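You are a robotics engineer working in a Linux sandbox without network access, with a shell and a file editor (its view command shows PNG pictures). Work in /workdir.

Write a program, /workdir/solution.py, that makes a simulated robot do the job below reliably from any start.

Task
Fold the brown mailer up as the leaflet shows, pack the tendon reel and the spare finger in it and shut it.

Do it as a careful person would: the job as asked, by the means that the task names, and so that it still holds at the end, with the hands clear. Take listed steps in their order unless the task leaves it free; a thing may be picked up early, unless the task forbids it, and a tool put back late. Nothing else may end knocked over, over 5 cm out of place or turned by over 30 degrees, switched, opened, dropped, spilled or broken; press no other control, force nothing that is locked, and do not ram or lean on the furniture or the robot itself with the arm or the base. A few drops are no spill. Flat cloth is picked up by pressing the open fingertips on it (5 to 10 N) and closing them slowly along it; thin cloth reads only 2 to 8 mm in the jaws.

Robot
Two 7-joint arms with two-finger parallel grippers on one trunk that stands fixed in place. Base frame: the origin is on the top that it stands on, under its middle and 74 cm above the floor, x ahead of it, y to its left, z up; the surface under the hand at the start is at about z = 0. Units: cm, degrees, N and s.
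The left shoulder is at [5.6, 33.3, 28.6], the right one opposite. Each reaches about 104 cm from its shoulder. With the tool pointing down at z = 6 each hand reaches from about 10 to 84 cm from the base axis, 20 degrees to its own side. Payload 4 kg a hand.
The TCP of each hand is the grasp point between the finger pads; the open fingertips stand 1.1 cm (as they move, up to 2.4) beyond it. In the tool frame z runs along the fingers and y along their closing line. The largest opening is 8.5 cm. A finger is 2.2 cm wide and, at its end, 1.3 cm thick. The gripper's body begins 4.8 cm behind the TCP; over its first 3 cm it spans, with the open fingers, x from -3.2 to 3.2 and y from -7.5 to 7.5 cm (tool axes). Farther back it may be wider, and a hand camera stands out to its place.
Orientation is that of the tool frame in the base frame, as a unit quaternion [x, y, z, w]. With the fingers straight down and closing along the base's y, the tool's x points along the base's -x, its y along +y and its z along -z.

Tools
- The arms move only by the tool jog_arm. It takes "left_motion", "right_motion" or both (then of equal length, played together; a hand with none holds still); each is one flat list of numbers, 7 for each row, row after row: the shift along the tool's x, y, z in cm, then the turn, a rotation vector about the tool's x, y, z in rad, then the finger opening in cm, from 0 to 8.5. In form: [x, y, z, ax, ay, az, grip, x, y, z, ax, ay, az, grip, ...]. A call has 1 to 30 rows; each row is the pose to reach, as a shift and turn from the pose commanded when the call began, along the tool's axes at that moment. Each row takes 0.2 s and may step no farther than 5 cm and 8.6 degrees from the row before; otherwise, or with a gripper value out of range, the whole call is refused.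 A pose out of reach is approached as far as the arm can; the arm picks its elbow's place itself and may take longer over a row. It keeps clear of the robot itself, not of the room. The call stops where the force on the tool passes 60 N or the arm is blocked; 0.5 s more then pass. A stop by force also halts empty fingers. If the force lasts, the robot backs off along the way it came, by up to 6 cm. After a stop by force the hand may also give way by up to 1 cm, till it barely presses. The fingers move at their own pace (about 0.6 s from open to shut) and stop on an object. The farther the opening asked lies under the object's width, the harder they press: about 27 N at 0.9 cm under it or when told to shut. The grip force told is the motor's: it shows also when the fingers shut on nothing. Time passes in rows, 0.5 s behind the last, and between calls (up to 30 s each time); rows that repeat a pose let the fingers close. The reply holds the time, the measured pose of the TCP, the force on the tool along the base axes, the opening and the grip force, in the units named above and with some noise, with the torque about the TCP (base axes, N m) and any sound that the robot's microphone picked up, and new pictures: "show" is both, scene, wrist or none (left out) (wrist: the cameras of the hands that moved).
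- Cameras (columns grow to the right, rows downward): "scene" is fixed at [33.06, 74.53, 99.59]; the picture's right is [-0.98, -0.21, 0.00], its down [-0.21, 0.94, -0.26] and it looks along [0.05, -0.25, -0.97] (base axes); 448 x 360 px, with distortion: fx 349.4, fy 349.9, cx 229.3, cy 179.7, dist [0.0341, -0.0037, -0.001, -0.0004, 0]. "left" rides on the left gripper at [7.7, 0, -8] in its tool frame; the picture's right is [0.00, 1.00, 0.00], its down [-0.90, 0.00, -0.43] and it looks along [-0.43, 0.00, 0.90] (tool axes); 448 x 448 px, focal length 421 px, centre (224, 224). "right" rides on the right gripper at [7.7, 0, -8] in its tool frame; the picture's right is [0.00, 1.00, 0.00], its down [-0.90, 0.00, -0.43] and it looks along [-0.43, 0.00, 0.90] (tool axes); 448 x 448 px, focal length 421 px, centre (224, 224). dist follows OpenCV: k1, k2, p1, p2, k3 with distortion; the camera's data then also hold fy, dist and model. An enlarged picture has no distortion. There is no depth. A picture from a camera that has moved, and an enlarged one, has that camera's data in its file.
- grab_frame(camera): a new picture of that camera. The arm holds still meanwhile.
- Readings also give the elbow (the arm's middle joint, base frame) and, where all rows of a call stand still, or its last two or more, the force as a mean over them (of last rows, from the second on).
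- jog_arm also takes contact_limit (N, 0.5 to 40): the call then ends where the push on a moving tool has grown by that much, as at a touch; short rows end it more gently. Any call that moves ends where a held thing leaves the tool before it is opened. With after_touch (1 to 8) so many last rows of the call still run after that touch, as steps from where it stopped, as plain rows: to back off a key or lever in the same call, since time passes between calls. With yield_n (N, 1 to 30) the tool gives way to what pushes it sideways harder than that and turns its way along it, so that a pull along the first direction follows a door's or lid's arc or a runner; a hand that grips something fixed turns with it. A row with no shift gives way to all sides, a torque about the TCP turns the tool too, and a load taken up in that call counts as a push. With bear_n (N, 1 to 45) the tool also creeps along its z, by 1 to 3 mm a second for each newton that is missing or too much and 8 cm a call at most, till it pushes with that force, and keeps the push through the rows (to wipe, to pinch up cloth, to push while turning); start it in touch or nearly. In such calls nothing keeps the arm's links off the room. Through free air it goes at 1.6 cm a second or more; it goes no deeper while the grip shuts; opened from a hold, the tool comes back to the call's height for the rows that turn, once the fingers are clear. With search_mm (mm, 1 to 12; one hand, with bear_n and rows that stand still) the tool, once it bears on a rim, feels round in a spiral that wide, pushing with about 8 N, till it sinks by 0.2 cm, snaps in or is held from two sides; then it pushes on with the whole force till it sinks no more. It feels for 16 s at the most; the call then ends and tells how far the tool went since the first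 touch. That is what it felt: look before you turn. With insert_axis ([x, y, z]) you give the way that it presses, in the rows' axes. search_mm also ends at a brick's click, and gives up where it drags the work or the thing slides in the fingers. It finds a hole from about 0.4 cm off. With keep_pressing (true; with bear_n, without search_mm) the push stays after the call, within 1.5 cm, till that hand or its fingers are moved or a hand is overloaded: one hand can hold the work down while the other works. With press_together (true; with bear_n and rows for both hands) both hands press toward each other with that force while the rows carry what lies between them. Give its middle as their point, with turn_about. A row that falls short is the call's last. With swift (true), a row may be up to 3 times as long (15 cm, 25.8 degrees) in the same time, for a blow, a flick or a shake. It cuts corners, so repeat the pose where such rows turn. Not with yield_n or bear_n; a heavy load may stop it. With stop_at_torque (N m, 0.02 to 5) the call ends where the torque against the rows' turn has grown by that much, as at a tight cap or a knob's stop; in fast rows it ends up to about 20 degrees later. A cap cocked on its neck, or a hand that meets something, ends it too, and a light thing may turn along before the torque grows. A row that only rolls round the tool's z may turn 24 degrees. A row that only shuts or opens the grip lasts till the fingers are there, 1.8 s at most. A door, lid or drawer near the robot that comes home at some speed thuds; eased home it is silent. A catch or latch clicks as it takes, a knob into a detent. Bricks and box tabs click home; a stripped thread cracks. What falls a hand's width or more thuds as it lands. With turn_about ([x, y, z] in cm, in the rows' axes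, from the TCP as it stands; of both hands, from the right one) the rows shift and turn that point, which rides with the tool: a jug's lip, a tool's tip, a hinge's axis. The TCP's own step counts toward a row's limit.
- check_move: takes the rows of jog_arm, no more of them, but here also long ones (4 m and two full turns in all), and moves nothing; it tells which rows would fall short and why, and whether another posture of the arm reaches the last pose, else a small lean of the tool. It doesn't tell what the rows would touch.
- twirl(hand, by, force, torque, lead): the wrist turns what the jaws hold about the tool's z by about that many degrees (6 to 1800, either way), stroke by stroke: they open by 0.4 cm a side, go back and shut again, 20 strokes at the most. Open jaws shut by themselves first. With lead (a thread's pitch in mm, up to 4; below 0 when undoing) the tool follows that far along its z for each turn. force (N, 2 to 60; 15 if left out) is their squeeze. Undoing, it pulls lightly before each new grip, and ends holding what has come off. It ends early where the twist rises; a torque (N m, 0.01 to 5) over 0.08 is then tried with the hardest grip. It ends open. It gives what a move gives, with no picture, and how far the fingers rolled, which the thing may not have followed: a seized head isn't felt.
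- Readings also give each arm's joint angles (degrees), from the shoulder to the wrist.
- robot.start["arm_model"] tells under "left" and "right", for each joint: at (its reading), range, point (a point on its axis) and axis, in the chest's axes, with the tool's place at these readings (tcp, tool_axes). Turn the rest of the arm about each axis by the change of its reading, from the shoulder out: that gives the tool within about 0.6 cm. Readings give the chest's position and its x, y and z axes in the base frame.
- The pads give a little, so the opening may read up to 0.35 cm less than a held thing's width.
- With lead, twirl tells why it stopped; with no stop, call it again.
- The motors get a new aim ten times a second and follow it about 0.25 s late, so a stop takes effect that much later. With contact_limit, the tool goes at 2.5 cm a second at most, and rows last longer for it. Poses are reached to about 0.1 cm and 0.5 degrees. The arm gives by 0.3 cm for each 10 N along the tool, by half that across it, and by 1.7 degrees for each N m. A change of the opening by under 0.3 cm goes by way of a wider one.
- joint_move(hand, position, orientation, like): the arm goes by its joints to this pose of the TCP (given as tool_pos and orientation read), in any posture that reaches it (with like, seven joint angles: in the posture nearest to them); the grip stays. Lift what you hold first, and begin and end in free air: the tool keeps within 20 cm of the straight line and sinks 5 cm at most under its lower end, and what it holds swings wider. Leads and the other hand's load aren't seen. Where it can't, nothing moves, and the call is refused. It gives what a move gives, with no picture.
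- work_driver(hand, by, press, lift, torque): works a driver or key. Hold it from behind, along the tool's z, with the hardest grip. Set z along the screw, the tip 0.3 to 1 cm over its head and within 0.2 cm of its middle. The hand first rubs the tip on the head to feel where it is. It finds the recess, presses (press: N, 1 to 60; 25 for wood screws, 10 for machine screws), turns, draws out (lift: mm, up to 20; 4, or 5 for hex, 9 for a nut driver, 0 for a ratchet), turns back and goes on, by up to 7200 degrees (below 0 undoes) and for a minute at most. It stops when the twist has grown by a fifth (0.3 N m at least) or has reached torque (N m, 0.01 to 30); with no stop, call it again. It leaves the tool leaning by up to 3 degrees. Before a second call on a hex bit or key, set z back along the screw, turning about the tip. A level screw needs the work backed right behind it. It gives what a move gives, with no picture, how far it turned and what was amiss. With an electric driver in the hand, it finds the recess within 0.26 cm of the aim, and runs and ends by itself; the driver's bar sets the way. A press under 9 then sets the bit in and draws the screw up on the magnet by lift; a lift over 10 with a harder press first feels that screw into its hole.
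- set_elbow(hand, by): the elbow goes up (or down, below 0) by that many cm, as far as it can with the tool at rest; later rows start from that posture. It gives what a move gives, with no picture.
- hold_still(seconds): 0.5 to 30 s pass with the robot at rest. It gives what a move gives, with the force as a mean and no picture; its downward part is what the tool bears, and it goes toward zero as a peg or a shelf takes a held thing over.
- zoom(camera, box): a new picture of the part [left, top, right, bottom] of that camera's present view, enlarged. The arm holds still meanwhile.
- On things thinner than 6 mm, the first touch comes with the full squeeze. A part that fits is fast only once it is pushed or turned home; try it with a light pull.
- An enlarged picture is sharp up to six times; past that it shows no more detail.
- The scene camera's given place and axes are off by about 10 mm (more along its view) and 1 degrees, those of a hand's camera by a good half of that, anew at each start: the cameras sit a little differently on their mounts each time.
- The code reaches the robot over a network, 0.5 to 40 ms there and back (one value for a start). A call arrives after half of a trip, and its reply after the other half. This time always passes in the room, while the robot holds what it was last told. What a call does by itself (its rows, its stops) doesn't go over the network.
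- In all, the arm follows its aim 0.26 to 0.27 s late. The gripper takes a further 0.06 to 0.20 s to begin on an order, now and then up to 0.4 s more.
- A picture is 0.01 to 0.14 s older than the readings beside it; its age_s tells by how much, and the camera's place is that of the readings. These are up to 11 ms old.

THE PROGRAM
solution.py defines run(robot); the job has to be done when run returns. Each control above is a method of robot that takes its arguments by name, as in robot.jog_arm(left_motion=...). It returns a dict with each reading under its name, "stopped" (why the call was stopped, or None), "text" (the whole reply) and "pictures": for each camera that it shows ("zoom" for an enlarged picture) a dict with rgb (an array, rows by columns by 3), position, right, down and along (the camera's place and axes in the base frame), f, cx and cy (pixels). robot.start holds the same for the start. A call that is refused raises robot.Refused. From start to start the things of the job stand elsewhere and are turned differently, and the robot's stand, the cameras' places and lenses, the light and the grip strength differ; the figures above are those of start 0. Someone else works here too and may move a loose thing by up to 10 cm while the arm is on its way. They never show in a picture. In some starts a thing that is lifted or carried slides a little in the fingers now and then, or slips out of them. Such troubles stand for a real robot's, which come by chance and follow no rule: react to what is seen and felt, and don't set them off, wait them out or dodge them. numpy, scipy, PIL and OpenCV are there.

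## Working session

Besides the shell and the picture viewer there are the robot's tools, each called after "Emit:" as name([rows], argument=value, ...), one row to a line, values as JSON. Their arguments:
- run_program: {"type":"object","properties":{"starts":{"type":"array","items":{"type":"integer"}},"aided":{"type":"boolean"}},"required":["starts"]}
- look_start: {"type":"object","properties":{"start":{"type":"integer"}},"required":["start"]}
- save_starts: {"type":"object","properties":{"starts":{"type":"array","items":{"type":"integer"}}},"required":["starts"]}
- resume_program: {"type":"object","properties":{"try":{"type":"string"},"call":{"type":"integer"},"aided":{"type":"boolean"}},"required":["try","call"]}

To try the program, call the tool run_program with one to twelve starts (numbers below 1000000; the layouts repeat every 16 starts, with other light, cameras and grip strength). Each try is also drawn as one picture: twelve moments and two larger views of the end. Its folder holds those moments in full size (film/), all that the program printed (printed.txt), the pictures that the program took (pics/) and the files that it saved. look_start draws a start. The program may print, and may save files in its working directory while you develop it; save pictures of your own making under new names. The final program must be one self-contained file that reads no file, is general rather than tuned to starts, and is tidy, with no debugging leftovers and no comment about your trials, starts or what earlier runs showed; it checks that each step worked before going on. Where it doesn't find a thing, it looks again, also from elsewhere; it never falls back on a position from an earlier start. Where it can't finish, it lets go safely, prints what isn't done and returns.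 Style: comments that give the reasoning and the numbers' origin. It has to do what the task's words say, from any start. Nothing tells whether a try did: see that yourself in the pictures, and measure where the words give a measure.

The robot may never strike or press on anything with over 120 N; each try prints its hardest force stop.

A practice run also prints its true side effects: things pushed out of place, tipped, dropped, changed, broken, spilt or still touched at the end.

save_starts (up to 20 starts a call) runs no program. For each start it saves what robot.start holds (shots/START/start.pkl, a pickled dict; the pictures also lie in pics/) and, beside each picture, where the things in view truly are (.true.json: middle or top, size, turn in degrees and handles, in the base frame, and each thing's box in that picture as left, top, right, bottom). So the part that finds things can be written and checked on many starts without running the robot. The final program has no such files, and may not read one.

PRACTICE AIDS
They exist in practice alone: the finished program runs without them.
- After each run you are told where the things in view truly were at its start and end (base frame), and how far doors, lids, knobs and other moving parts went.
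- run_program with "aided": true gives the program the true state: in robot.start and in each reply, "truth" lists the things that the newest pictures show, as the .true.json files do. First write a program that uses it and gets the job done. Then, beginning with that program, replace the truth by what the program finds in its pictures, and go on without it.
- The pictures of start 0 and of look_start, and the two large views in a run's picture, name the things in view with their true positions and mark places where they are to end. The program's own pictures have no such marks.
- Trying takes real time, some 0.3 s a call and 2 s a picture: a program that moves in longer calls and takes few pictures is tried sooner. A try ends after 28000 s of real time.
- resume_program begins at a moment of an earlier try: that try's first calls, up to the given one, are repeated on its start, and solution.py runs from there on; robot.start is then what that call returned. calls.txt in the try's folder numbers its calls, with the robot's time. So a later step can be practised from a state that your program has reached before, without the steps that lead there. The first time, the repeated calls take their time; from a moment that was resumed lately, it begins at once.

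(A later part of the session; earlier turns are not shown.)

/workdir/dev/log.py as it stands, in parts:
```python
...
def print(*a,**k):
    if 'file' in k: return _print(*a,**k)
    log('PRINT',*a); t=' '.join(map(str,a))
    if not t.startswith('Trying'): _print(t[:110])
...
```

```bash
cd /workdir; sed -n 1,330p src/e_views.py
```

```text
# ---------------------------------------------------------------------------- pictures

CAMERA_AT = np.array([7.7, 0, -8])                               # a hand's camera, in the tool frame
CAMERA_AXES = np.array([[0, 1, 0], [-0.903, 0, -0.43], [-0.43, 0, 0.903]]).T
COLUMNS = np.array([(*shoulder[:2], z, 5.0) for shoulder in SHOULDER.values() for z in range(2, 33, 5)]
                   + [(-1.5, 0, 3, 5.5), (-7, 0, 10.5, 4.5), (-1, 0, 10.5, 4.5), (5, 0, 10.5, 4.5)]
                   + [(-1 - 21 * share, 0, 10 + 65 * share, 3.8) for share in np.linspace(0, 1, 15)])


def robot_balls(*arms):
    return np.concatenate([COLUMNS] + [np.column_stack([balls, ARM_RADII]) for balls in arms])


class Lens:
    """What has been learnt about one hand's camera."""

    def __init__(self):
        self.error = np.zeros(6)          # of its mount: shift in cm and turn in degrees, along its own axes
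        self.wood = None                  # redness and yellowness of the table, under this camera's colour cast


class Camera:
    """A pinhole camera among balls (x, y, z, radius) that hide things from it."""

    def __init__(self, p, R, balls, lens, f=421., centre=(224, 224), size=(448, 448)):
        self.p, self.R, self.lens = np.array(p, float), np.array(R, float), lens
        self.f, self.centre, self.size = f, np.array(centre) - 0.5, np.array(size)
        self.balls = balls[norm(balls[:, :3] - self.p) > balls[:, 3] + 1.5]

    def placed(self):
        error = self.lens.error
        return self.p + self.R @ error[:3], self.R @ cv2.Rodrigues(np.radians(error[3:]))[0]

    def pixels(self, points):
        p, R = self.placed()
        q = (points - p) @ R
        return q[..., :2] / np.maximum(q[..., 2:], 0.01) * self.f + self.centre

    def sees(self, points, border=6):
        """Which points are in the picture and not behind the robot."""
        pixels = self.pixels(points)
        seen = ((pixels >= border) & (pixels <= self.size - 1 - border)).all(-1)
        rays, centres = points[seen] - self.p, self.balls[:, :3] - self.p
        ahead = unit(rays) @ centres.T
        along = np.clip(ahead, 0, norm(rays)[:, None])
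        seen[seen] = ((centres ** 2).sum(-1) - 2 * along * ahead + along ** 2 > (self.balls[:, 3] + 0.5) ** 2).all(-1)
        return seen


class View(Camera):
    """A picture from a hand's camera."""

    def __init__(self, picture, balls, lens):
        super().__init__(picture['position'], np.transpose([picture[axis] for axis in ('right', 'down', 'along')]), balls, lens,
                         picture['f'], (picture['cx'], picture['cy']), picture['rgb'].shape[1::-1])
        self.rgb = picture['rgb']
        # In log ratios a colour cast is a mere offset.  Grain and gloss move the wood's colour along
        # the line R/G = 0.45 G/B, so redness is counted from that line: card 0.05, dark red floor 0.3.
        red, green, blue = cv2.split(np.log(cv2.GaussianBlur(self.rgb.astype('f4'), (0, 0), 1.2) + 4))
        self.yellow = green - blue
        self.red = red - green - 0.45 * self.yellow
        self.light = green

    def hidden(self):
        """NaN where the robot stands before the table, else 0."""
        pixels = np.moveaxis(np.mgrid[2:self.size[1]:4, 2:self.size[0]:4][::-1], 0, -1)
        p, R = self.placed()
        rays = np.insert((pixels - self.centre) / self.f, 2, 1, -1) @ R.T
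        seen = self.sees(p - rays * p[2] / np.minimum(rays[..., 2:], -0.01), 0)
        return cv2.resize(np.where(seen, 0, np.nan).astype('f4'), tuple(self.size), interpolation=cv2.INTER_NEAREST)

    @functools.lru_cache(maxsize=64)
    def looks_like(self, kind):
        """1 for the pixels of that kind of surface, 0 for the others."""
        red, yellow = self.red - self.lens.wood[0], self.yellow - self.lens.wood[1]
        wood, grey = (abs(yellow) < 0.18) & (abs(red) < 0.13), (yellow < -0.2) & (abs(red) < 0.11)
        dim = self.light < (np.median(self.light[wood]) if wood.any() else 0) - 0.35
        return self.hidden + {
            'wood': wood, 'table': wood & (abs(red + 0.015) < 0.05), 'card': wood * np.clip((red - 0.01) / 0.035, 0, 1),
            'white': grey & ~dim, 'dark': grey & dim, 'floor': (red > 0.15) & (yellow < -0.15),
            'red': red > 0.45, 'blue': yellow < -0.62}[kind]


def table_colour(views):
    """The table is the least red of the wooden things in the room, and fills most of the pictures."""
    red, yellow = (np.concatenate([getattr(view, name)[::4, ::4].ravel() for view in views]) for name in ('red', 'yellow'))
    red, yellow = (values[abs(yellow - 0.4) < 0.17] for values in (red, yellow))
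    mode = np.percentile(red, 20)
    for _ in range(6):
        near = abs(red - mode) < 0.015
        mode = red[near].mean()
    return mode, np.median(yellow[near])


def hand_camera(pose, balls):
    return Camera(pose.p + pose.R @ CAMERA_AT, pose.R @ CAMERA_AXES, balls, Lens())


def looking_poses(target, distance):
    """Open hands all round whose camera has the target a little above the middle of its picture."""
    ray = unit(CAMERA_AXES @ (0, -0.08, 1))
    leans = [(0, 0)] + list(itertools.product(range(0, 360, 45), (20, 38)))
    R = np.array([leaned(upright(yaw), rot(Z, towards) @ X, lean) for yaw in range(0, 360, 30) for towards, lean in leans])
    R = R[(R @ ray)[:, 2] < -0.7]                                 # no flatter than 45 degrees
    return Pose(target - R @ (CAMERA_AT + ray * distance), R, np.full(len(R), OPEN))


# ---------------------------------------------------------------------------- finding things by their colours

def level_grid(centre, reach, cell):
    steps = np.arange(-round(reach / cell), round(reach / cell) + 1) * cell
    return np.stack(np.meshgrid(centre[0] + steps, centre[1] + steps, [0], indexing='ij'), -1)[:, :, 0]


def mosaic(views, kind, points):
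    """For a grid of points: the share of the pictures that show this kind of surface there, or NaN."""
    layers = np.array([cv2.remap(view.looks_like(kind).astype('f4'), view.pixels(points).astype('f4'), None,
                                 cv2.INTER_LINEAR, borderValue=np.nan) for view in views])
    count = np.isfinite(layers).sum(0)
    return np.nansum(layers, 0) / np.where(count, count, np.nan)


def best_stretch(values):
    """Start and end of the run of values with the greatest sum."""
    sums = np.r_[0, np.cumsum(values)]
    end = np.argmax(sums - np.minimum.accumulate(sums))
    return np.argmin(sums[:end + 1]), end


def find_table(views, blank):
    """The rectangle with the most table and the least else; its front is the side with the most floor beyond."""
    reach, cell = 110, 0.5
    grid = level_grid((0, 0), reach, cell)
    top, white, floor = (mosaic(views, kind, grid) for kind in ('table', 'white', 'floor'))
    worth = np.nan_to_num(1.5 * top + 0.4 * white - floor - 0.5, nan=-0.02).astype('f4')     # the leaflet stands on it
    worth[(norm(grid - to_world(blank, 5 * Y)) < 24) & ~(floor > 0.1)] = 0.3

    def rectangle(yaw):
        cells = ((grid @ rot(Z, yaw).T + reach) / cell).astype('f4')
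        turned = cv2.remap(worth, cells[..., 1], cells[..., 0], cv2.INTER_LINEAR)
        x0, x1 = best_stretch(np.maximum(turned, 0).sum(1) - 1)
        for _ in range(2):
            y0, y1 = best_stretch(turned[x0:x1].sum(0))
            x0, x1 = best_stretch(turned[:, y0:y1].sum(1))
        return turned[x0:x1, y0:y1].sum(), Table(yaw, np.array([x0, y0]) * cell - reach, np.array([x1 - 1, y1 - 1]) * cell - reach)

    def floor_in_front(table):
        q = to_local((0, 0, table.yaw), grid[floor > 0.5])
        return ((q[:, 0] > table.low[0]) & (q[:, 0] < table.high[0]) & (abs(q[:, 1] - table.low[1] + 12) < 12)).sum()

    yaw = max(range(0, 90, 3), key=lambda yaw: rectangle(yaw)[0])
    yaw = max(yaw + np.arange(-2, 2, 0.25), key=lambda yaw: rectangle(yaw)[0])
    tables = [rectangle(float(wrap(yaw + turn)))[1] for turn in (0, 90, 180, 270)]
    return max(sorted(tables, key=lambda table: table.high[1] - table.low[1])[:2], key=floor_in_front)


def match(views, pattern, grid, yaws, allowed=True):
    """The site on a grid that a pattern fits best, and the fit: 1 at best, 0 for nothing.

    A pattern lists (kind of surface, points in the thing's frame, weight); a negative weight
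    tells where that surface is not to be seen.
    """
    cell, size = grid[1, 0, 0] - grid[0, 0, 0], len(grid)
    border = int(max(norm(points[:, :2]).max() for _, points, _ in pattern) / cell) + 2
    wide = level_grid(grid[size // 2, size // 2], (size // 2 + border) * cell, cell)

    @functools.cache
    def layer(kind, z):
        return np.nan_to_num(mosaic(views, kind, wide + Z * z)).astype('f4')

    fits = np.zeros((len(yaws), size, size), 'f4')
    for fit, yaw in zip(fits, yaws):
        for kind, points, weight in pattern:
            corners = (points @ rot(Z, yaw).T / cell + border).round().astype(int)
            for (i, j, _), z in zip(corners, points[:, 2]):
                fit += weight / len(points) * layer(kind, z)[i:i + size, j:j + size]
    fits = np.where(allowed, fits, -9)
    best, cells = np.unravel_index(fits.argmax(), fits.shape), np.argwhere(fits >= fits.max() - 0.01)
    k, i, j = cells[(abs(cells - best) <= 8).all(1)].T            # the middle of a flat top
    return np.array([*grid[i, j, :2].mean(0), wrap(yaws[k].mean())]), float(fits[best])


def find(views, pattern, table=None, near=None, turns=(0, 180)):
    """Search the whole table, or near a site, with yaws of turns[0] +- turns[1]; then sharpen the best match."""
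    radius = max(norm(points[:, :2]).max() for _, points, _ in pattern)
    cell = 1. if radius > 10 else 0.5
    grid = level_grid((15, 0), 85, cell) if near is None else level_grid(near, 14, cell)
    step = np.degrees(1.5 * cell / radius)
    yaws = turns[0] + np.linspace(-turns[1], turns[1], int(2 * turns[1] / step) + 1)
    site, _ = match(views, pattern, grid, yaws, table is None or table.depth(grid) > 1)
    return match(views, pattern, level_grid(site, 2 * cell, cell / 5), site[2] + np.linspace(-step, step, 9) * (turns[1] > 0))


def patch(xs, ys, zs):
    return np.array(list(itertools.product(xs, ys, zs)), float)


def ring(radius, z, count=20):
    return rot(Z, np.arange(count) * 360 / count) @ X * radius + Z * z


def easel_face(xs, zs):
    points = patch(xs, [-9.65], zs)
    return points + Y * points[:, 2:] * 0.563


# Sizes and colours are from rectified close-ups.  The leaflet leans back on an easel; its margin is white.
LEAFLET = [('white', easel_face(np.linspace(-20.3, 20.3, 15), [0.6]), 0.5),
           ('white', easel_face(np.linspace(-20, 20, 13), (3, 7, 11, 15)), 0.5),
           ('table', easel_face((-20, -17, -10, 0, 10, 17, 20), (0.6, 3, 7, 11)), -0.7),
           ('white', patch(np.linspace(-20, 20, 15), (-10.6, -12.5), [0]), -0.7),
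           ('white', easel_face((-26, -23.5, -22, 22, 23.5, 26), (0.6, 3)), -0.7)]
LOOKS = {
    FINGER: [('red', patch((-5.3, -4.5, 3.95, 5.3), (-0.3, 0.3), [1.5]), 0.35), ('red', patch((-6.3, -3.6, 3.1, 6.3), (-0.3, 0.3), [1.5]), -0.2),
             ('blue', patch((-2.3, -1.5, -0.65), (-0.55, 0.55), [1.5]), 0.35),
             ('wood', patch(np.linspace(-4.5, 4, 9), (-1.4, 1.4), [1.5]), 0.3), ('wood', patch(np.linspace(-4.5, 4, 9), (-0.6, 0.6), [1.5]), -0.3)],
    REEL: [('dark', ring(2.15, 1.7), 0.6), ('dark', ring(0.8, 1.7, 6), 0.4), ('dark', ring(2.9, 1.7), -0.6), ('dark', ring(3.8, 1.7), -0.4)]}


def find_item(views, item, table, near=None):
    return find(views, LOOKS[item], table, near, (0, 180 * (item is FINGER)))


def card_pattern(folds):
    """Card all along the inside of the mailer's outline, as seen from above, and none just outside it."""
    dots = np.concatenate([on_panel(name, DOTS[name], folds) for name in PANELS])
    grid = level_grid((0, 5), 27, 1.5).reshape(-1, 3)
    gaps = norm(grid[:, None, :2] - dots[:, :2])
    grid[:, 2] = (np.where(gaps < gaps.min(1, keepdims=True) + 0.7, dots[:, 2], 0).max(1) / 3).round() * 3
    outside = gaps.min(1) > 0.9
    inward = norm(grid[:, None, :2] - grid[outside, :2]).min(1)
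    return [('card', grid[~outside & (inward > 1.6) & (inward < 4)], 1), ('card', grid[outside & (gaps.min(1) < 2.6)], -1)]


# ---------------------------------------------------------------------------- fitting the card's edges

def _edges(name):
    """Points along a panel's outline and the way it runs there, without the creases of its flaps."""
    outline = PANELS[name].outline
    points, ways = [], []
    for a, b in zip(outline, np.roll(outline, -1, 0)):
        count = round(norm(b - a) / 0.7)
        points += [a + (b - a) * (k + 0.5) / count for k in range(count)]
        ways += [unit(b - a)] * count
    points, free = np.array(points), np.ones(len(points), bool)
    for flap in PANELS.values():
        if flap.parent == name:
            free &= ~within(flap.outline, points + 0.2 * flap.out[:2])
    return points[free], np.array(ways)[free]


EDGES = {name: _edges(name) for name in PANELS}


def card_edges(folds, names=PANELS):
    """Points on the card's edges, a second set a little further along them, and which of them can show.

    A crease shows as an edge only once it is bent.
    """
    parts = []
    for name in names:
        panel, (points, ways) = PANELS[name], EDGES[name]
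        shows = (abs(points @ panel.out[:2] - panel.crease) > 0.01) | (abs(folds.get(name, 0)) > 35) | (name == 'base')
        parts.append((on_panel(name, points, folds), on_panel(name, points + 0.1 * ways, folds), shows))
    return map(np.concatenate, zip(*parts))


def _shades(outline):
    """A panel's outline, 2 mm larger and with its last corner repeated so that all have eight."""
    grown = outline + 0.2 * np.sign(outline - outline.mean(0))
    return np.pad(grown, ((0, 8 - len(grown)), (0, 0)), 'edge')


SHADES = {name: _shades(panel.outline) for name, panel in PANELS.items()}


@functools.lru_cache(maxsize=8)
def shades(*folds):
    """The corners of all panels and the next corner of each; a panel's middle and its normal."""
    corners = np.array([on_panel(name, outline, dict(folds)) for name, outline in SHADES.items()])
    return corners, np.roll(corners, -1, 1), corners.mean(1), np.array([placement(name, dict(folds))[0][:, 2] for name in SHADES])


def in_sight(camera, site, folds, points):
    """Which points (mailer frame) the camera sees, past the robot and the card itself.

    Every panel is convex: it hides what is inside the pyramid from the eye through its outline, and beyond it.
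    """
    (corners, following, middles, normals), eye = shades(*folds.items()), to_local(site, camera.p)
    rays, faces = (points - eye).T, np.cross(corners - eye, following - eye)
    faces *= np.sign(faces @ (middles - eye)[..., None])
    inside = (faces.reshape(-1, 3) @ rays >= 0).reshape(len(faces), 8, -1).all(1)
    share = ((middles - eye) * normals).sum(1)[:, None] / (normals @ rays + 1e-9)
    return camera.sees(to_world(site, points)) & ~(inside & (share > 0) & ((1 - share) * norm(rays.T) > 0.5)).any(0)


def edge_profiles(view, points, further, reach):
    """How much of an edge (0 to 1) there is at each pixel across these edges, and the way across."""
    pixels = view.pixels(points)
    along = unit(view.pixels(further) - pixels)
    across = along @ [[0, 1], [-1, 0]]
    spots = (pixels[:, None, None] + across[:, None, None] * np.arange(-reach - 1, reach + 2)[:, None, None]
             + along[:, None, None] * np.array([-3, 0, 3])[:, None]).astype('f4').reshape(len(points), -1, 2)
    squared = 0
    for image, typical in ((view.light, 0.045), (view.red, 0.016)):           # of a plain edge, over two pixels
        values = cv2.remap(image, spots, None, cv2.INTER_LINEAR, borderMode=cv2.BORDER_REPLICATE).reshape(len(points), -1, 3).mean(2)
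        squared += ((values[:, 2:] - values[:, :-2]) / typical) ** 2
    ridge = squared / ndimage.maximum_filter1d(squared + 1e-9, 7, axis=1)     # keeps a strong edge as narrow as a weak one
    return squared / (1 + squared) * ridge ** 2, across


Fit = namedtuple('Fit', 'site folds share doubt')
MOUNT_DOUBT = np.array([0.4, 0.4, 0.6, 0.6, 0.6, 0.6])            # of a Lens.error, as the robot's data give it


def fit_card(views, site, folds, reach=1.5, calibrate=False, panels=PANELS):
    """Move the model so that its edges lie on those in the pictures.

    The unknowns are the site, the bent creases' angles and, to calibrate, the cameras' mounts.
    The site is first searched on a grid within `reach`; then all are drawn to the nearest edges,
    with a pull that narrows from round to round.  `share` is that of the model's edges that
    were found, and `doubt` how unsure the site's x and y remain.
    """
    folds = {**folds, **locked(folds)}
    bent = [name for name in panels if folds.get(name) and name not in locked(folds)]
    lenses = list(dict.fromkeys(view.lens for view in views)) if calibrate else []
    doubts = np.concatenate([[3, 3, 6], [5.] * len(bent), *[MOUNT_DOUBT] * len(lenses)])
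    first = np.concatenate([site, [folds[name] for name in bent], *[np.zeros(6)] * len(lenses)])
```

```bash
cd /workdir; cat src/f_looking.py; cat dev/vtest.py dev/rec.py
```

```text
# ---------------------------------------------------------------------------- getting about

class Flying:
    """Takes the hands through the air, past all that is known to be there."""

    def __init__(self, robot):
        self.room = Room()
        self.arms = Arms(robot, self.room)
        self.site = None                  # of the mailer
        self.seen = {}                    # its fold angles, as last seen
        self.held = None                  # (hand, hold) while it is being held
        self.random = np.random.default_rng(0)
        self.pondering_since = None       # processor time at which the search for the next flight began

    def card_dots(self):
        return raised_dots({}) if self.site is None else to_world(self.site, raised_dots(self.seen))

    def fly(self, hand, route):
        arms = self.arms
        # The route's poses are 1.5 cm apart: take longer strides except next to its ends.
        rows = [pose for k, pose in enumerate(route, 1 - len(route))
                if k % (2 if min(-k, k + len(route)) < 7 else 3) == 0]
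        arms.settle(hand)
        stopped = arms.move(hand, rows)
        there = arms.pose(hand)
        if stopped and stopped != 'out of reach':
            raise Trouble(f'the {hand} hand was stopped on its way: {stopped}')
        if norm(there.p - route[-1].p) > 1 or norm(rotvec(there.R.T @ route[-1].R)) > 0.06:
            raise Stuck(f'the {hand} hand did not get where it was sent')
        arms.raise_elbow(hand, 6.5)
        arms.settle(hand)
        if arms.is_wound_up(hand):
            raise Stuck(f'the {hand} shoulder is wound up')

    def unwind(self, hand):
        """The upper arm is upright when the tool points down 31 cm from the column and 34 cm high."""
        arms, row = self.arms, polar(hand, self.arms.pose(hand))
        for turn in (0, -15, 15, -35, 35):
            goal = picked(from_polar(hand, [[row[0] + turn, 31, 34, 0, 0, np.clip(row[5], -130, 130)]], arms.aim[hand].grip), 0)
            route = comfort(self.room, hand, stacked([goal]))[0] > 1 and self.route(hand, arms.pose(hand), goal, arms.balls(OTHER[hand]))
            if route:
                with contextlib.suppress(Stuck):
                    self.fly(hand, route)
                return arms.unwind(hand)

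    def route(self, hand, start, goal, other_balls):
        """A load is taken over the table if there is such a way: it is to land there should it slip out."""
        self.arms.refresh()
        self.pondering_since, load = self.pondering_since or time.process_time(), self.arms.loads.get(hand, ())
        routes = (air_route(self.room, hand, start, goal, other_balls, self.card_dots(), load, over_table, self.random, self.pondering_since + 25)
                  for over_table in ((True, False) if len(load) else [False]))
        return next(filter(None, routes), None)

    def try_flights(self, flights):
        """Do these (hand, goal) flights one after the other, provided that there is a way for all."""
        arms, routes = self.arms, []
        for hand, _ in flights:
            if arms.is_wound_up(hand):
                self.unwind(hand)
        poses, balls = ({hand: get(hand) for hand in HANDS} for get in (arms.pose, arms.balls))
        for hand, goal in flights:
            routes.append(self.route(hand, poses[hand], goal, balls[OTHER[hand]]))
            if routes[-1] is None:
                return False
            poses[hand], balls[hand] = goal, arm_balls(hand, *goal)[0]
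        self.pondering_since = None
        try:
            for (hand, _), route in zip(flights, routes):
                self.fly(hand, route)
        except Stuck:
            return False
        return True

    def asides(self, hand, poses):
        """A few flights that put an idle hand where the other one can take these poses, and best fly straight to them."""
        arms, mover = self.arms, OTHER[hand]
        way = from_polar(mover, np.linspace(polar(mover, arms.pose(mover)), polar(mover, picked(poses, 0)), 6), OPEN)
        there = np.concatenate([arm_balls(mover, *poses)[0], arms.balls(mover)[None]])
        wide, near = (resting_poses(self.room, hand, arms.aim[hand], avoid) for avoid in (np.concatenate([there, arm_balls(mover, *way)[0]]), there))
        return [(hand, pose) for pose in wide[:16:15] + near[:16:15]]

    def part(self):
        """Take the hands back to their own sides, once they have got in each other's way."""
        self.pondering_since = None
        homes = {hand: from_polar(hand, [(-SIGN[hand] * 30, 34, 34, 0, 0, 0)], self.arms.aim[hand].grip) for hand in HANDS}
        flights = [(hand, pose) for hand in HANDS for pose in resting_poses(
            self.room, hand, picked(homes[hand], 0), arm_balls(OTHER[hand], *homes[OTHER[hand]])[0])[:1]]
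        return self.try_flights(flights) or self.try_flights(flights[::-1])

    def rise(self):
        """Take the free hands well above the card, unless the other one is busy."""
        for hand in HANDS:
            if not (self.held or self.arms.loads) and self.arms.pose(hand).p[2] < 24:
                any(self.try_flights([aside]) for aside in self.asides(hand, stacked([self.arms.pose(OTHER[hand])])))

    def travel(self, hand, goal, then=None):
        """Fly one hand; the other one steps aside if it is in the way.

        `then` are the poses that this hand is to work through, with the other one above the card's reach.
        """
        idle, poses = OTHER[hand], stacked([goal] if then is None else some(then, min(len(then), 12)))

        def got_there():
            clear = (balls_gap(self.arms.balls(idle), ARM_RADII, arm_balls(hand, *poses)[0], ARM_RADII).min() > 3
                     and (then is None or self.arms.pose(idle).p[2] > 25))
            return ((clear and self.try_flights([(hand, goal)]))
                    or any(self.try_flights([aside, (hand, goal)]) for aside in self.asides(idle, poses)))

        return got_there() or (then is not None and self.part() and got_there())

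    def meet(self, goals):
        """Fly both hands to their goals, in whichever order leaves room."""
        orders = [[(hand, goals[hand]) for hand in order] for order in (HANDS, HANDS[::-1])]
        return (any(self.try_flights(order) for order in orders)
                or any(self.try_flights([aside, first, second]) for first, second in orders
                       for aside in self.asides(second[0], stacked([first[1]]))[::2])
                or (self.part() and any(self.try_flights(order) for order in orders)))


# ---------------------------------------------------------------------------- looking

class Looking(Flying):
    """Finds things with the hands' cameras; the fixed one is too coarse for the card's edges."""

    def __init__(self, robot):
        super().__init__(robot)
        self.lenses = {hand: Lens() for hand in HANDS}
        self.lying = {}                   # the sites of the items that are still on the table

    def view(self, hand):
        picture = self.arms.call('grab_frame', camera=hand)['pictures'][hand]
        return View(picture, robot_balls(*map(self.arms.balls, HANDS)), self.lenses[hand])

    def look_round(self, inwards):
        """Six pictures from each hand, turned round high up and this far towards the robot's middle."""
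        arms, rows, views = self.arms, {}, []
        middle = np.mean([[SHOULDER[hand], arms.pose(hand).p] for hand in HANDS], (0, 1))
        for hand in HANDS:
            pose = arms.pose(hand)
            rows[hand] = polar(hand, pose._replace(p=pose.p + inwards * unit((middle - pose.p) * [1, 1, 0])))
            rows[hand][1:5] = np.clip(rows[hand][1], 28, 44), 44, 0, 0
            arms.shift(hand, Z * max(38 - pose.p[2], 0))
            if not self.try_flights([(hand, picked(from_polar(hand, [rows[hand]], OPEN), 0))]):
                rows[hand] = polar(hand, arms.pose(hand))
        for hand, row in rows.items():
            for roll in np.arange(-150, 151, 60) * (-1 if row[5] > 0 else 1):
                goal = np.r_[row[:5], roll]
                arms.move(hand, [Pose(*pose) for pose in zip(*from_polar(hand, polar_line(row, goal)[::-4][::-1], OPEN))])
                views.append(self.view(hand))
                row = goal
            self.lenses[hand].wood = self.lenses[hand].wood or table_colour(views[-6:])
        return views

    def survey(self):
        """Find the blank, the table, the leaflet and the items."""
        views = []
        for inwards in (10, 16, -12):
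            views += self.look_round(inwards)
            site, match = find(views, card_pattern({}))
            if match > 0.5:
                self.site = fit_card(views, site, {}, calibrate=True).site
                table = find_table(views, self.site)
                leaflet, match = find(views, LEAFLET, table, None, (table.yaw, 25))
                if match > 0.5:
                    break
        else:
            raise Trouble('the blank and its leaflet were not found')
        self.room = self.arms.room = Room(table, leaflet)
        for item in LOOKS:
            self.note(item, find_item(views, item, table)[0])
        # The flat blank is a known pattern: seen from several sides, it shows how each camera sits on its mount.
        close = []
        for hand in HANDS * 3:
            close += self.look_at_card(close, [hand])
        fit = fit_card(views + close, self.site, {}, calibrate=True)
        self.site = fit.site
        if fit.share < 0.75:
            self.find_card()
        for item in LOOKS:
            self.locate(item)

    def look_at(self, target, distance, hands=HANDS, unlike=(), worth=None):
        """A list with one picture of the target, from another side than the views `unlike`; or an empty one.

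        `worth` tells how many cm of travel a camera's place is worth.
        """
        worth = worth or (lambda camera: 300 * camera.sees(target + ring(5, 0)).mean())
        arms, poses, options = self.arms, looking_poses(target, distance), []
        busy = set(arms.loads) | set(self.held[:1] if self.held else ())
        for hand in set(hands) - busy:
            now, other = polar(hand, arms.pose(hand)), arms.balls(OTHER[hand])
            for k in np.nonzero(comfort(self.room, hand, poses) > 1)[0]:
                pose = picked(poses, k)
                balls = arm_balls(hand, *pose)[0]
                crowded, camera = balls_gap(balls, ARM_RADII, other, ARM_RADII) < 3, hand_camera(pose, robot_balls(balls, other))
                if not (crowded and busy):
                    novel = min([0.7 * distance] + [norm(camera.p - view.p) for view in unlike]) / distance
                    cost = norm((polar(hand, pose) - now) * POLAR_CM) + 60 * crowded
                    options.append((cost - 150 * novel - worth(camera), hand, k))
        for _, hand, k in sorted(options)[:12:2]:
            if self.try_flights([(hand, picked(poses, k))]) if busy else self.travel(hand, picked(poses, k)):
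                return [self.view(hand)]
        return []

    def look_at_card(self, unlike, hands=HANDS, names=(), wide=False):
        """A picture with many of the card's edges in it, above all those of the panels named."""
        sets = [points[shows] for points, _, shows in (card_edges(self.seen, part) for part in (PANELS, family(names)) if part)]
        sets[0] = sets[0][::3]
        middle = np.mean([(points.min(0) + points.max(0)) / 2 for points in sets], 0)

        def worth(camera):
            return sum(200 * in_sight(camera, self.site, self.seen, points).mean() for points in sets)

        for distance in (55, 46) if wide else (46, 38, 55) if 'back wall' not in self.seen else (40, 48, 33):
            views = self.look_at(to_world(self.site, middle), distance, hands, unlike, worth)
            if views:
                return views
        return []

    def find_card(self, step=None):
        """Measure the site and the folds anew, after a try at this step if one is given."""
        self.rise()
        names = step.goal if step else ()
        views = self.look_at_card([], names=names)
        for wide, sure in ((False, SURE), (True, SURE), (True, 0.9 * SURE)):
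            views += self.look_at_card(views, names=names, wide=wide)
            if not views:
                continue
            fit = read_card(views, self.site, self.seen, step)
            if fit.share < SURE:                                  # somebody may have moved it
                site = find(views, card_pattern(self.seen), self.room.table, self.site, (self.site[2], 40))[0]
                fit = max(fit, read_card(views, site, self.seen, step), key=lambda fit: fit.share)
            if fit.share >= sure and fit.doubt < 0.25:
                self.site, self.seen = fit.site, fit.folds
                return
        raise Trouble('the mailer was not found again')

    def card_has_moved(self, hands=HANDS):
        """A glance from where the hands stand.  It only raises the alarm: so close up, few edges show."""
        views = [self.view(hand) for hand in hands]
        here, elsewhere = (fit_card(views, self.site, self.seen, reach) for reach in (0, 1.5))
        return here.doubt < 9 and (here.share < max(0.6, elsewhere.share - 0.1) or site_distance(here.site, self.site) > 0.6)

    def note(self, item, site):
        """Where an item lies on the table now; None once it is taken."""
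        self.lying = {other: place for other, place in {**self.lying, item: site}.items() if place is not None}
        self.mind(self.lying)

    def mind(self, items):
        """Keep clear of just these items."""
        self.room.set_things([Thing(self.lying[item], item.size) for item in items])

    def look_at_spot(self, spot, distance, unlike=(), radius=5):
        """A picture of a spot where an item may lie, from where the card hides least of it."""
        points = to_local(self.site, spot) * [1, 1, 0] + ring(radius, 1.7)
        return self.look_at(spot, distance, unlike=unlike, worth=lambda camera: 300 * in_sight(camera, self.site, self.seen, points).mean())

    def locate(self, item, near=None, insist=True):
        """Find an item close up; failing that from further off, and at last all over the table."""
        table, near = self.room.table, self.lying[item] if near is None else near
        views, spots = [], level_grid((15, 0), 75, 25).reshape(-1, 3)
        spots = spots[table.depth(spots) > 3]
        spots = [near * [1, 1, 0]] * 2 + list(spots[np.argsort(norm(spots - near * [1, 1, 0]))])
        for spot in [None] + spots[:None if insist else 1]:
            if spot is not None:
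                views += self.look_at_spot(spot, 48, views[-1:], 8)
                near, match = find_item(views[-1:], item, table) if views else (near, 0)
                if match < 0.5:
                    continue
            close = self.look_at_spot(near * [1, 1, 0], 26) or self.look_at_spot(near * [1, 1, 0], 34)
            site, match = find_item(close, item, table, near) if close else (near, 0)
            if match > 0.7:
                return self.note(item, site)
        if insist:
            raise Trouble(f'the {item.name} was not found')
# offline: re-read the recorded finds.  python dev/vtest.py run [find numbers]
import sys,glob,time,re
exec(''.join(open(f).read() for f in sorted(glob.glob('/workdir/src/[abce]_*.py'))))
sys.path.insert(0,'/workdir/dev'); from rec import load
np.set_printoptions(precision=1,suppress=True,linewidth=200)
SHORT=lambda n:''.join(w[0] for w in n.split()) if n not in('lid','left lid wing','right lid wing') else {'lid':'lid','left lid wing':'lwing','right lid wing':'rwing'}[n]
STEPS=leaflet_steps()
def mkview(r):
    lens=Lens(); lens.error,lens.wood=r['error'],r['wood']
    return View(dict(position=r['p'],right=r['R'][:,0],down=r['R'][:,1],along=r['R'][:,2],f=r['f'],cx=r['centre'][0]+.5,cy=r['centre'][1]+.5,rgb=cv2.imdecode(r['png'],1)),r['balls'],lens)
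def finds(run):
    R=load(run+'/rec.pkl'); k=-1; at={}
    for l in open(run+'/log.txt'):
        if m:=re.search(r'== (\d+) ',l): k=int(m[1])
        if m:=re.search(r'(find|glance)(\d+)',l): at[int(m[2])]=k
    for n in sorted({r['tag'][1] for r in R if r['tag']!='x'}):
        rs=[r for r in R if r['tag']!='x' and r['tag'][1]==n]; T=rs[-1]['truth']; t=T.get('brown mailer')
        yield n,rs[0]['tag'][0],(STEPS[at[n]] if rs[0]['tag'][2] else None),rs,t and np.array([*t[1][:2],t[2]]),{k:v[0] for k,v in T.items() if v[0] is not None}
def err(site,t): return np.r_[to_local(t,site*[1,1,0])[:2],wrap(site[2]-t[2])].round(1)+0. if t is not None else site
if __name__=='__main__':
    run=sys.argv[1]; only=set(map(int,sys.argv[2:]))
    for n,kind,step,rs,t,T in finds(run):
        if kind!='find' or (only and n not in only) or (not only and not step): continue
        t0=time.time(); fit=read_card([mkview(r) for r in rs],rs[0]['site'],rs[0]['seen'],step); names=family(step.goal) if step else ()
        print(n,err(fit.site,t),f'{fit.share:.2f}/{fit.doubt:.2f}',' '.join(f'{SHORT(k)}={v:.0f}({T.get(k,np.nan):.0f})' for k,v in fit.folds.items() if k in names or abs(v-T.get(k,v))>6),f'{time.time()-t0:.0f}s',flush=True)
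import pickle,sys,cv2,numpy as np
def load(f):
    out=[]
    with open(f,'rb') as h:
        while True:
            try: out.append(pickle.load(h))
            except EOFError: return out
if __name__=='__main__':
    # python dev/rec.py run n [n ...] : sheet of the pictures of these finds
    R=load(sys.argv[1]+'/rec.pkl'); ims=[]
    for n in sys.argv[2:]:
        for r in R:
            if r['tag'][1]==int(n):
                im=cv2.imdecode(r['png'],1)[...,::-1].copy(); cv2.putText(im,f"{r['tag'][0]}{n} {r['hand']}",(4,16),0,.55,(0,255,255),2); ims.append(im)
    ims+=[ims[0]*0]*(-len(ims)%min(3,len(ims))); c=min(3,len(ims))
    cv2.imwrite('v/a.png',np.vstack([np.hstack(ims[k:k+c]) for k in range(0,len(ims),c)]))
```

```bash
cd /workdir; sed -n 330,423p src/e_views.py; cat src/d_arms.py; python dev/rec.py runs/076_start45 2 4; cp v/a.png v/b.png; python dev/rec.py runs/076_start50 19 24
```

```text
    first = np.concatenate([site, [folds[name] for name in bent], *[np.zeros(6)] * len(lenses)])
    values, offsets = first.copy(), np.arange(-45, 46)

    def state(values):
        for lens, error in zip(lenses, values[3 + len(bent):].reshape(-1, 6)):
            lens.error = error
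        return values[:3], {**folds, **dict(zip(bent, values[3:]))}

    def measure():
        """Edge profiles, and by how many pixels each unknown moves each edge across itself."""
        moved = []
        for step in np.eye(len(values)) * 0.05:
            site, now = state(values + step)
            points = to_world(site, next(card_edges(now, panels)))
            moved.append([view.pixels(points) for view in views])
        site, now = state(values)
        points, further, shows = card_edges(now, panels)
        profiles, slopes = [np.zeros((0, len(offsets)))], [np.zeros((0, len(values)))]
        for view, there in zip(views, np.swapaxes(moved, 0, 1)):
            seen = shows & in_sight(view, site, now, points)
            if seen.any():
                here, ahead = to_world(site, points[seen]), to_world(site, further[seen])
                profile, across = edge_profiles(view, here, ahead, offsets[-1])
                profiles.append(profile)
                slopes.append(((there[:, seen] - view.pixels(here)) * across).sum(-1).T / 0.05)
        return np.concatenate(profiles), np.concatenate(slopes)

    profiles, slopes = measure()
    if len(profiles) < 20:
        return Fit(site, folds, 0., 9.)
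    # Edges that hang on unsure angles count for little in the search: their profiles are smeared.
    smear = np.hypot(norm(slopes[:, 3:] * doubts[3:]), 2)
    blurred = np.array([ndimage.gaussian_filter1d(row - row.mean(), width, mode='constant') for row, width in zip(profiles, smear)])
    steps = np.arange(-reach, reach + 0.1, 0.25)
    grid = np.array(list(itertools.product(steps, steps, steps[::2] * 3)))
    index = np.clip((grid @ slopes[:, :3].T).round().astype(int) - offsets[0], 0, len(offsets) - 1)
    values[:3] += grid[blurred[np.arange(len(blurred)), index].sum(1).argmax()]

    for widths in ((1, 0.8, 0.6), (0.45, 0.3, 0.2), (0.1, 0.05, 0, 0)):
        (profiles, slopes), change = measure(), np.zeros(len(values))
        for width in np.repeat(widths, 3):
            spread = np.hypot(width * norm(slopes[:, 3:] * doubts[3:]), 1.5 + 2 * width)
            pull = profiles ** 2 * np.exp(-0.5 * ((offsets - (slopes @ change)[:, None]) / spread[:, None]) ** 2)
            found = pull.sum(1) / (pull.sum(1) + 0.15)
            # Neighbouring points err alike, so that each is worth a tenth of a measurement.
            weighted = slopes.T * found / spread ** 2 * 0.1
            covariance = np.linalg.inv(weighted @ slopes + np.diag(doubts ** -2.))
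            change = covariance @ (weighted @ (pull @ offsets / (pull.sum(1) + 1e-9)) + (first - values) / doubts ** 2)
        values += change
    return Fit(*state(values), float((found > 0.5).mean()), float(np.sqrt(np.linalg.eigvalsh(covariance[:2, :2]).max())))


def family(names):
    """These panels and all that hang on them."""
    found = []
    for name, panel in PANELS.items():
        if name in names or panel.parent in found:
            found.append(name)
    return found


def edge_score(views, site, folds, panels):
    """By how many the points of these panels' edges that are found outnumber those that are missed."""
    (points, further, shows), score = card_edges(folds, panels), 0
    for view in views:
        seen = shows & in_sight(view, site, folds, points)
        if seen.any():
            profile = edge_profiles(view, to_world(site, points[seen]), to_world(site, further[seen]), 3)[0]
            score += (2 * profile.max(1) - 1).sum()
    return score


SURE = 0.8                                # of the edges have to be found for a fit to count


def read_card(views, site, folds, step=None):
    """After a try at a step: place the card by the panels that it left alone, then try all shapes of the others."""
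    moved = family(step.goal) if step else []
    rest, shapes = [name for name in PANELS if name not in moved], [folds]
    if 'back wall' in moved[:1] or 0 < folds.get('back wall', 0) < 35:
        # With that wall only just begun the card is tail-heavy, and may have rocked back onto it.
        shapes = [{**folds, 'base': angle} for angle in ((0, 7, 14, 21) if step else (0, folds['back wall']))]
    fit = None
    for shape in shapes:
        if fit is None or fit.share < 0.93:
            other = fit_card(views, site, shape, panels=rest)
            fit = other if fit is None or other.share > fit.share + 0.04 else fit
    if step is None:
        return fit

    def score(shape):
        return edge_score(views, fit.site, shape, moved) - sum(abs(shape.get(name, 0) - folds.get(name, 0)) for name in step.goal) / 50

    return fit_card(views, fit.site, max(step.outcomes(fit.folds), key=score), 0.5)

# ---------------------------------------------------------------------------- driving the arms

class Arms:
    """The robot's controls in terms of poses in the base frame."""

    def __init__(self, robot, room):
        self.robot, self.room, self.reading, self.clicks = robot, room, robot.start, 0
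        self.read_at = time.process_time()
        self.aim = {hand: self.pose(hand) for hand in HANDS}     # what each hand was last told
        self.pressing = None                                      # (hand, force) while one holds the card down
        self.loads = {}                                           # of a hand that carries: balls (x, y, z, radius) in its frame

    def pose(self, hand):
        return Pose(np.array(self.reading[f'{hand}_tool_pos'], float),
                    Rotation.from_quat(self.reading[f'{hand}_orientation']).as_matrix(),
                    float(np.clip(self.reading[f'{hand}_grip_width'], 0, OPEN)))

    def force(self, hand):
        return np.array(self.reading.get(f'{hand}_mean force', self.reading[f'{hand}_wrist_force']), float)

    def torque(self, hand):
        """About the TCP, in N cm."""
        return np.array(self.reading[f'{hand}_wrist_torque'], float) * 100

    def balls(self, hand):
        return arm_balls(hand, *self.pose(hand), np.array(self.reading[f'{hand}_elbow'], float))[0]

    def call(self, control, **arguments):
        try:
            reading = getattr(self.robot, control)(**arguments)
        except self.robot.Refused as refusal:
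            raise Trouble(f'{control} was refused: {refusal}') from refusal
        self.clicks, self.read_at = self.clicks + ('click' in reading['text']), time.process_time()
        if 'left_tool_pos' in reading:
            self.reading = reading
        return reading

    def refresh(self):
        """The world goes on during a long search: take a new reading now and then."""
        if time.process_time() > self.read_at + 12:
            self.call('hold_still', seconds=0.5)

    def settle(self, hand, turn=False):
        """Count from where the hand is.  After a stop the robot does so too, also for its turn."""
        pose, aim = self.pose(hand), self.aim[hand]
        self.aim[hand] = Pose(pose.p, pose.R if turn else aim.R, aim.grip)

    def move(self, hand, poses, stride=4.6, swing=8.2, **options):
        """Run through these poses, a row each or more if far apart.  Returns why it stopped."""
        if self.pressing and self.pressing[0] == hand:
            self.pressing = None
        while poses:
            origin, rows = self.aim[hand], []
            for pose in poses:
                last = rows[-1] if rows else origin
                turn = rotvec(last.R.T @ pose.R)
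                count = int(max(norm(pose.p - last.p) / stride, np.degrees(norm(turn)) / swing)) + 1
                rows += [Pose(last.p + (pose.p - last.p) * share, last.R @ Rotation.from_rotvec(turn * share).as_matrix(), pose.grip)
                         for share in np.arange(1, count + 1) / count]
            batch = list(itertools.takewhile(lambda row: norm(rotvec(origin.R.T @ row.R)) < 2.6, rows[:30]))
            if self.safe_rows(hand, batch) < len(batch):
                self.raise_elbow(hand, 3)
                batch = batch[:self.safe_rows(hand, batch)]
                if not batch:
                    raise Stuck(f'the {hand} elbow has no room')
            motion = [float(value) for row in batch
                      for value in (*(row.p - origin.p) @ origin.R, *rotvec(origin.R.T @ row.R), row.grip)]
            reading = self.call('jog_arm', **{f'{hand}_motion': motion}, **options)
            self.aim[hand], poses, stopped = batch[-1], rows[len(batch):], reading['stopped']
            if 'out of reach' in reading['text'] and norm(self.pose(hand).p - batch[-1].p) > 0.5:
                stopped = stopped or 'out of reach'
            if stopped:
                self.settle(hand, True)
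                if 'held thing left' not in stopped or hand in self.loads:
                    return stopped
                # Also told when fingertips merely come off the card: go on from the nearest row.
                poses = rows[np.argmin([norm(row.p - self.aim[hand].p) for row in batch]):]
                if self.pressing:
                    self.settle(self.pressing[0], True)
                    self.keep_pressing(*self.pressing)
            elif 'bear_n' in options:
                # The robot has crept on by itself, and its aim lies ahead by what the arm gives.
                way = origin.R @ options['insert_axis']
                give = options['bear_n'] * (0.015 + 0.015 * (way @ origin.R[:, 2]) ** 2)
                crept = way * ((self.pose(hand).p - batch[-1].p) @ way + give)
                self.aim[hand], *poses = [row._replace(p=row.p + crept) for row in [batch[-1]] + poses]
        return None

    def elbows(self, hand, rows):
        """Where the elbow will be at these rows: the robot turns its joints by the least that makes each step."""
        model, angles, elbows = self.robot.start['arm_model'][hand], np.array(self.reading[f'{hand}_joint angles'], float), []
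        for row, share in itertools.product(rows, (0.5, 1)):
            R, shift, axes, points = np.eye(3), SHOULDER[hand] * Z, [], []
            for axis, point, change in zip(model['axis'], model['point'], angles - model['at']):
                axes.append(R @ axis)
                points.append(R @ point + shift)
                turn = rot(axes[-1], change)
                R, shift = turn @ R, turn @ (shift - points[-1]) + points[-1]
            p, tool = R @ model['tcp'] + shift, R @ np.transpose(model['tool_axes'])
            jacobian = np.hstack([np.cross(axes, p - points), axes]).T
            step = np.linalg.pinv(jacobian) @ np.r_[row.p - p, rotvec(row.R @ tool.T)] * share
            elbows.append(points[3] + step[:3] @ np.cross(axes[:3], points[3] - points[:3]))
            angles += np.degrees(step)
        return np.array(elbows[1::2])

    def safe_rows(self, hand, rows):
        """That way the elbow drifts to the side, while the plans count on its being up.

        How many of the rows keep it clear of the room, and within a hand's length of up?
        """
        poses, elbows = stacked(rows), self.elbows(hand, rows)
        planned, real = (self.room.arm_gap(arm_balls(hand, *poses, these)[0], len(BALLS)) for these in (None, elbows))
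        now = self.room.arm_gap(self.balls(hand), len(BALLS))
        near = norm(elbows - posture(hand, poses.p, poses.R)[0]) < max(self.drift(hand) + 4, 14)
        near[:3] = True
        return np.logical_and.accumulate(near & (real > np.clip(np.minimum(planned - 2, now - 0.3), min(now - 0.3, 0.1), 2.5))).sum()

    def drift(self, hand):
        return norm(posture(hand, *self.pose(hand)[:2])[0] - self.reading[f'{hand}_elbow'])

    def is_wound_up(self, hand):
        """Joints 1 and 3 can get half a turn round together.  The arm looks the same, but they are next to their ends."""
        return abs(self.reading[f'{hand}_joint angles'][2]) > 100

    def unwind(self, hand):
        """With the upper arm upright the two joints are in line, and turn back without moving anything else."""
        angles = list(self.reading[f'{hand}_joint angles'])
        if abs(angles[1]) < 12:
            self.call('joint_move', hand=hand, position=self.reading[f'{hand}_tool_pos'],
                      orientation=self.reading[f'{hand}_orientation'], like=[float(wrap(angles[0] - angles[2])), 0, 0, *angles[3:]])
            self.settle(hand, True)

    def raise_elbow(self, hand, tolerance):
        """One call takes back about half of the drift."""
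        for _ in range(3):
            if self.drift(hand) > tolerance:
                self.call('set_elbow', hand=hand, by=10)

    def shift(self, hand, by, **options):
        return self.move(hand, [self.aim[hand]._replace(p=self.aim[hand].p + by)], **options)

    def grip(self, hand, opening):
        self.move(hand, [self.aim[hand]._replace(grip=opening)] * 5)

    def touch(self, hand, by, force, stride=0.2):
        """Go slowly until something is felt."""
        return self.shift(hand, by, stride=stride, contact_limit=force) is not None

    def bear(self, hand, poses, force, way=-Z, **options):
        """Run through poses while the robot keeps up a push."""
        return self.move(hand, poses, bear_n=force, insert_axis=(way @ self.aim[hand].R).tolist(), **options)

    def keep_pressing(self, hand, force, pose=None):
        self.bear(hand, [pose or self.aim[hand]] * (4 if pose else 8), force, keep_pressing=True)
        self.pressing = hand, forceTraceback (most recent call last):
  File "/workdir/dev/rec.py", line 13, in <module>
    if r['tag'][1]==int(n):
       ~~~~~~~~^^^
IndexError: string index out of range
Traceback (most recent call last):
  File "/workdir/dev/rec.py", line 13, in <module>
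    if r['tag'][1]==int(n):
       ~~~~~~~~^^^
IndexError: string index out of range
```

View /workdir/v/a.png

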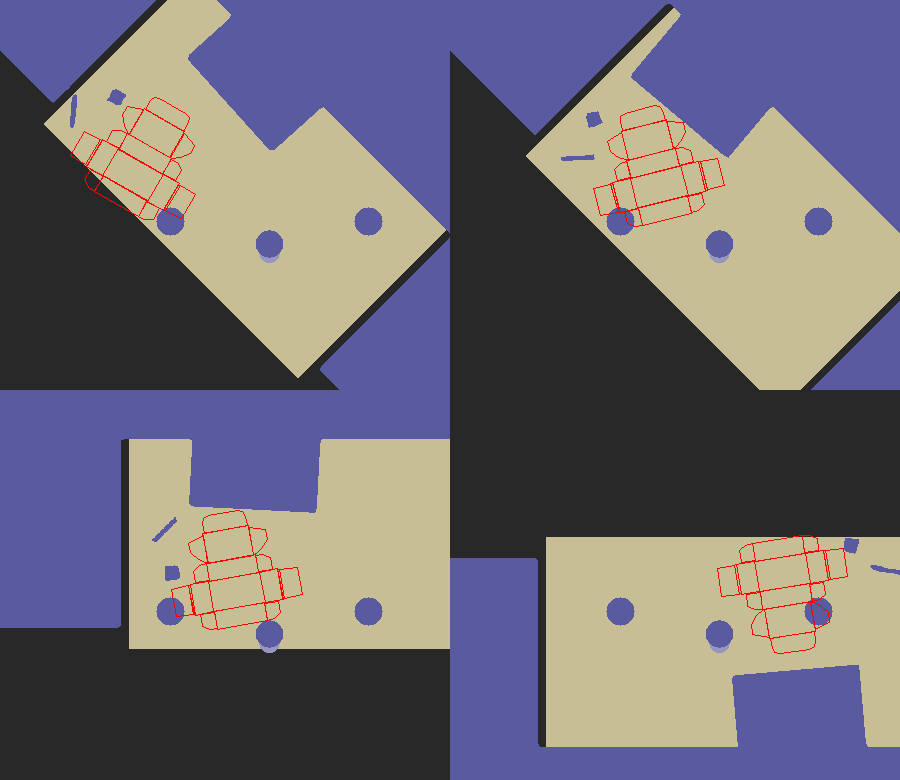

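```bash
cd /workdir; sed -i "s/if r\['tag'\]\[1\]==int(n):/if r['tag']!='x' and r['tag'][1]==int(n):/" dev/rec.py; python dev/rec.py runs/076_start45 2; cp v/a.png v/b.png; python dev/rec.py runs/076_start50 19 24; cp v/a.png v/c.png; python -c "
import cv2,numpy as np
a,b=cv2.imread('v/b.png'),cv2.imread('v/c.png'); print(a.shape,b.shape)
ims=[a[:448,k*448:(k+1)*448] for k in range(a.shape[1]//448)][:2]+[b[j*448:(j+1)*448,k*448:(k+1)*448] for j in range(b.shape[0]//448) for k in range(b.shape[1]//448)][:4]
cv2.imwrite('v/a.png',np.vstack([np.hstack(ims[:3]),np.hstack(ims[3:6])]))"; sed -n 1,140p src/a_core.py
```

```text
(448, 896, 3) (896, 1344, 3)
"""Fold the brown mailer as its leaflet shows, pack the reel and the spare finger, and shut it.

One hand holds the card while the other bends one crease at a time.  Every bend is a stroke
written in the mailer's own frame; a small planner picks the hand, its lean and the hold, and
slides the card to a better place on the table when nothing fits where it lies.
Units: cm, degrees, N, s.
"""
import contextlib
import functools
import itertools
import time
from collections import namedtuple

import cv2
import numpy as np
from scipy import ndimage, sparse, spatial
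from scipy.sparse.csgraph import dijkstra
from scipy.spatial.transform import Rotation

X, Y, Z = SAME = np.eye(3)
HANDS = ('left', 'right')
OTHER = {'left': 'right', 'right': 'left'}
SIGN = {'left': -1, 'right': 1}          # of the mailer's sides, along its own X


class Trouble(Exception):
    """A step cannot be done or did not work."""


class Stuck(Trouble):
    """An arm cannot go on the way it was sent, though nothing has been touched."""


# ---------------------------------------------------------------------------- small geometry

def norm(v):
    return np.sqrt(np.einsum('...i,...i', v, v))


def unit(v):
    return np.asarray(v, float) / norm(v)[..., None]


@functools.lru_cache(maxsize=256)
def _cross_matrices(*axis):
    x, y, z = unit(axis)
    cross = np.array([[0, -z, y], [z, 0, -x], [-y, x, 0]])
    return cross, cross @ cross


def rot(axis, degrees):
    """Rotation matrices about one axis; degrees may be an array."""
    cross, square = _cross_matrices(*axis)
    a = np.radians(degrees)[..., None, None]
    return SAME + np.sin(a) * cross + (1 - np.cos(a)) * square


def apply(R, v):
    return np.einsum('...ij,...j->...i', R, v)


def rotvec(R):
    return Rotation.from_matrix(R).as_rotvec()


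def wrap(degrees):
    return (np.asarray(degrees) + 180) % 360 - 180


def heading(v):
    return np.degrees(np.arctan2(v[..., 1], v[..., 0]))


def ramp(x, start, end):
    """0 before start, 1 after end, linear between."""
    return float(np.clip((x - start) / (end - start), 0, 1))


def upright(yaw):
    """The tool pointing straight down, its x (the camera's side) towards this heading."""
    return rot(Z, yaw) @ np.diag([1., -1., -1.])


def leaned(R, towards, degrees):
    """The tool R with its wrist leaned towards a level direction."""
    return rot((-towards[1], towards[0], 0), degrees) @ R


def lean_of(R):
    return np.degrees(np.arccos(np.clip(-R[..., 2, 2], -1, 1)))


def to_world(site, points):
    """Mailer frame to base frame; a site is the mailer's (x, y, yaw)."""
    (x, y, yaw), (u, v, w) = (np.moveaxis(np.asarray(part, float), -1, 0) for part in (site, points))
    cos, sin = np.cos(np.radians(yaw)), np.sin(np.radians(yaw))
    return np.stack(np.broadcast_arrays(x + cos * u - sin * v, y + sin * u + cos * v, w), -1)


# ---------------------------------------------------------------------------- the card
# Mailer frame: origin under the middle of the base, +Y towards the lid, +X to its right.
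# The outline and the creases were measured in rectified close-ups of the flat blank.

CARD = 0.24                               # thickness; the creases lie at half of it
HALF_X, HALF_Y, HEIGHT = 8.7, 5.1, 6.05   # creases round the base, and the walls' height
LID, TUCK, WING_X, EAR_X = 10.0, 5.5, 7.75, 8.4
SIDE_END = 21.25                          # free edge of an inner wall in the flat blank
Panel = namedtuple('Panel', 'parent crease out outline')   # out: from the crease, when flat


def _panels():
    def both(half):
        return np.array(half + [(-x, y) for x, y in half[::-1]])

    panels = {
        'base': Panel(None, -5.1, -Y, both([(8.7, -5.1), (8.7, 5.1)])),    # it can rock on its back crease
        'front wall': Panel('base', 5.1, -Y, both([(8.4, -11.15), (8.4, -5.1)])),
        'back wall': Panel('base', 5.1, Y, both([(8.4, 5.1), (8.4, 11.15)])),
        'lid': Panel('back wall', 11.15, Y, both([(7.75, 11.15), (7.75, 21.15)])),
        'tuck flap': Panel('lid', 21.15, Y, both([(7.3, 21.15), (7.3, 24.4), (6.65, 26.0), (5.0, 26.65)])),
    }
    ear = np.array([(8.4, 5.4), (13.15, 5.4), (13.15, 9.4), (10.7, 10.9), (8.4, 11.0)])
    wing = np.array([(7.75, 11.4), (8.6, 11.5), (10.7, 12.9), (13.0, 15.6), (13.0, 18.8), (7.75, 20.6)])
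    for side, s in SIGN.items():
        for name, parent, crease, outline in (
                ('front ear', 'front wall', EAR_X, ear * [1, -1]),
                ('back ear', 'back wall', EAR_X, ear),
                ('lid wing', 'lid', WING_X, wing),
                ('outer wall', 'base', 8.7, [(8.7, -5.2), (14.75, -5.2), (14.75, 5.2), (8.7, 5.2)]),
                ('wall top', f'{side} outer wall', 14.75, [(14.75, -4.9), (15.35, -4.9), (15.35, 4.9), (14.75, 4.9)]),
                ('inner wall', f'{side} wall top', 15.35, [(15.35, -4.85), (21.25, -4.65), (21.25, 4.65), (15.35, 4.85)])):
            panels[f'{side} {name}'] = Panel(parent, crease, s * X, np.array(outline) * [s, 1])
    return panels


PANELS = _panels()


def along_outline(outline, spacing):
    """Points round a closed polygon, about so far apart."""
```

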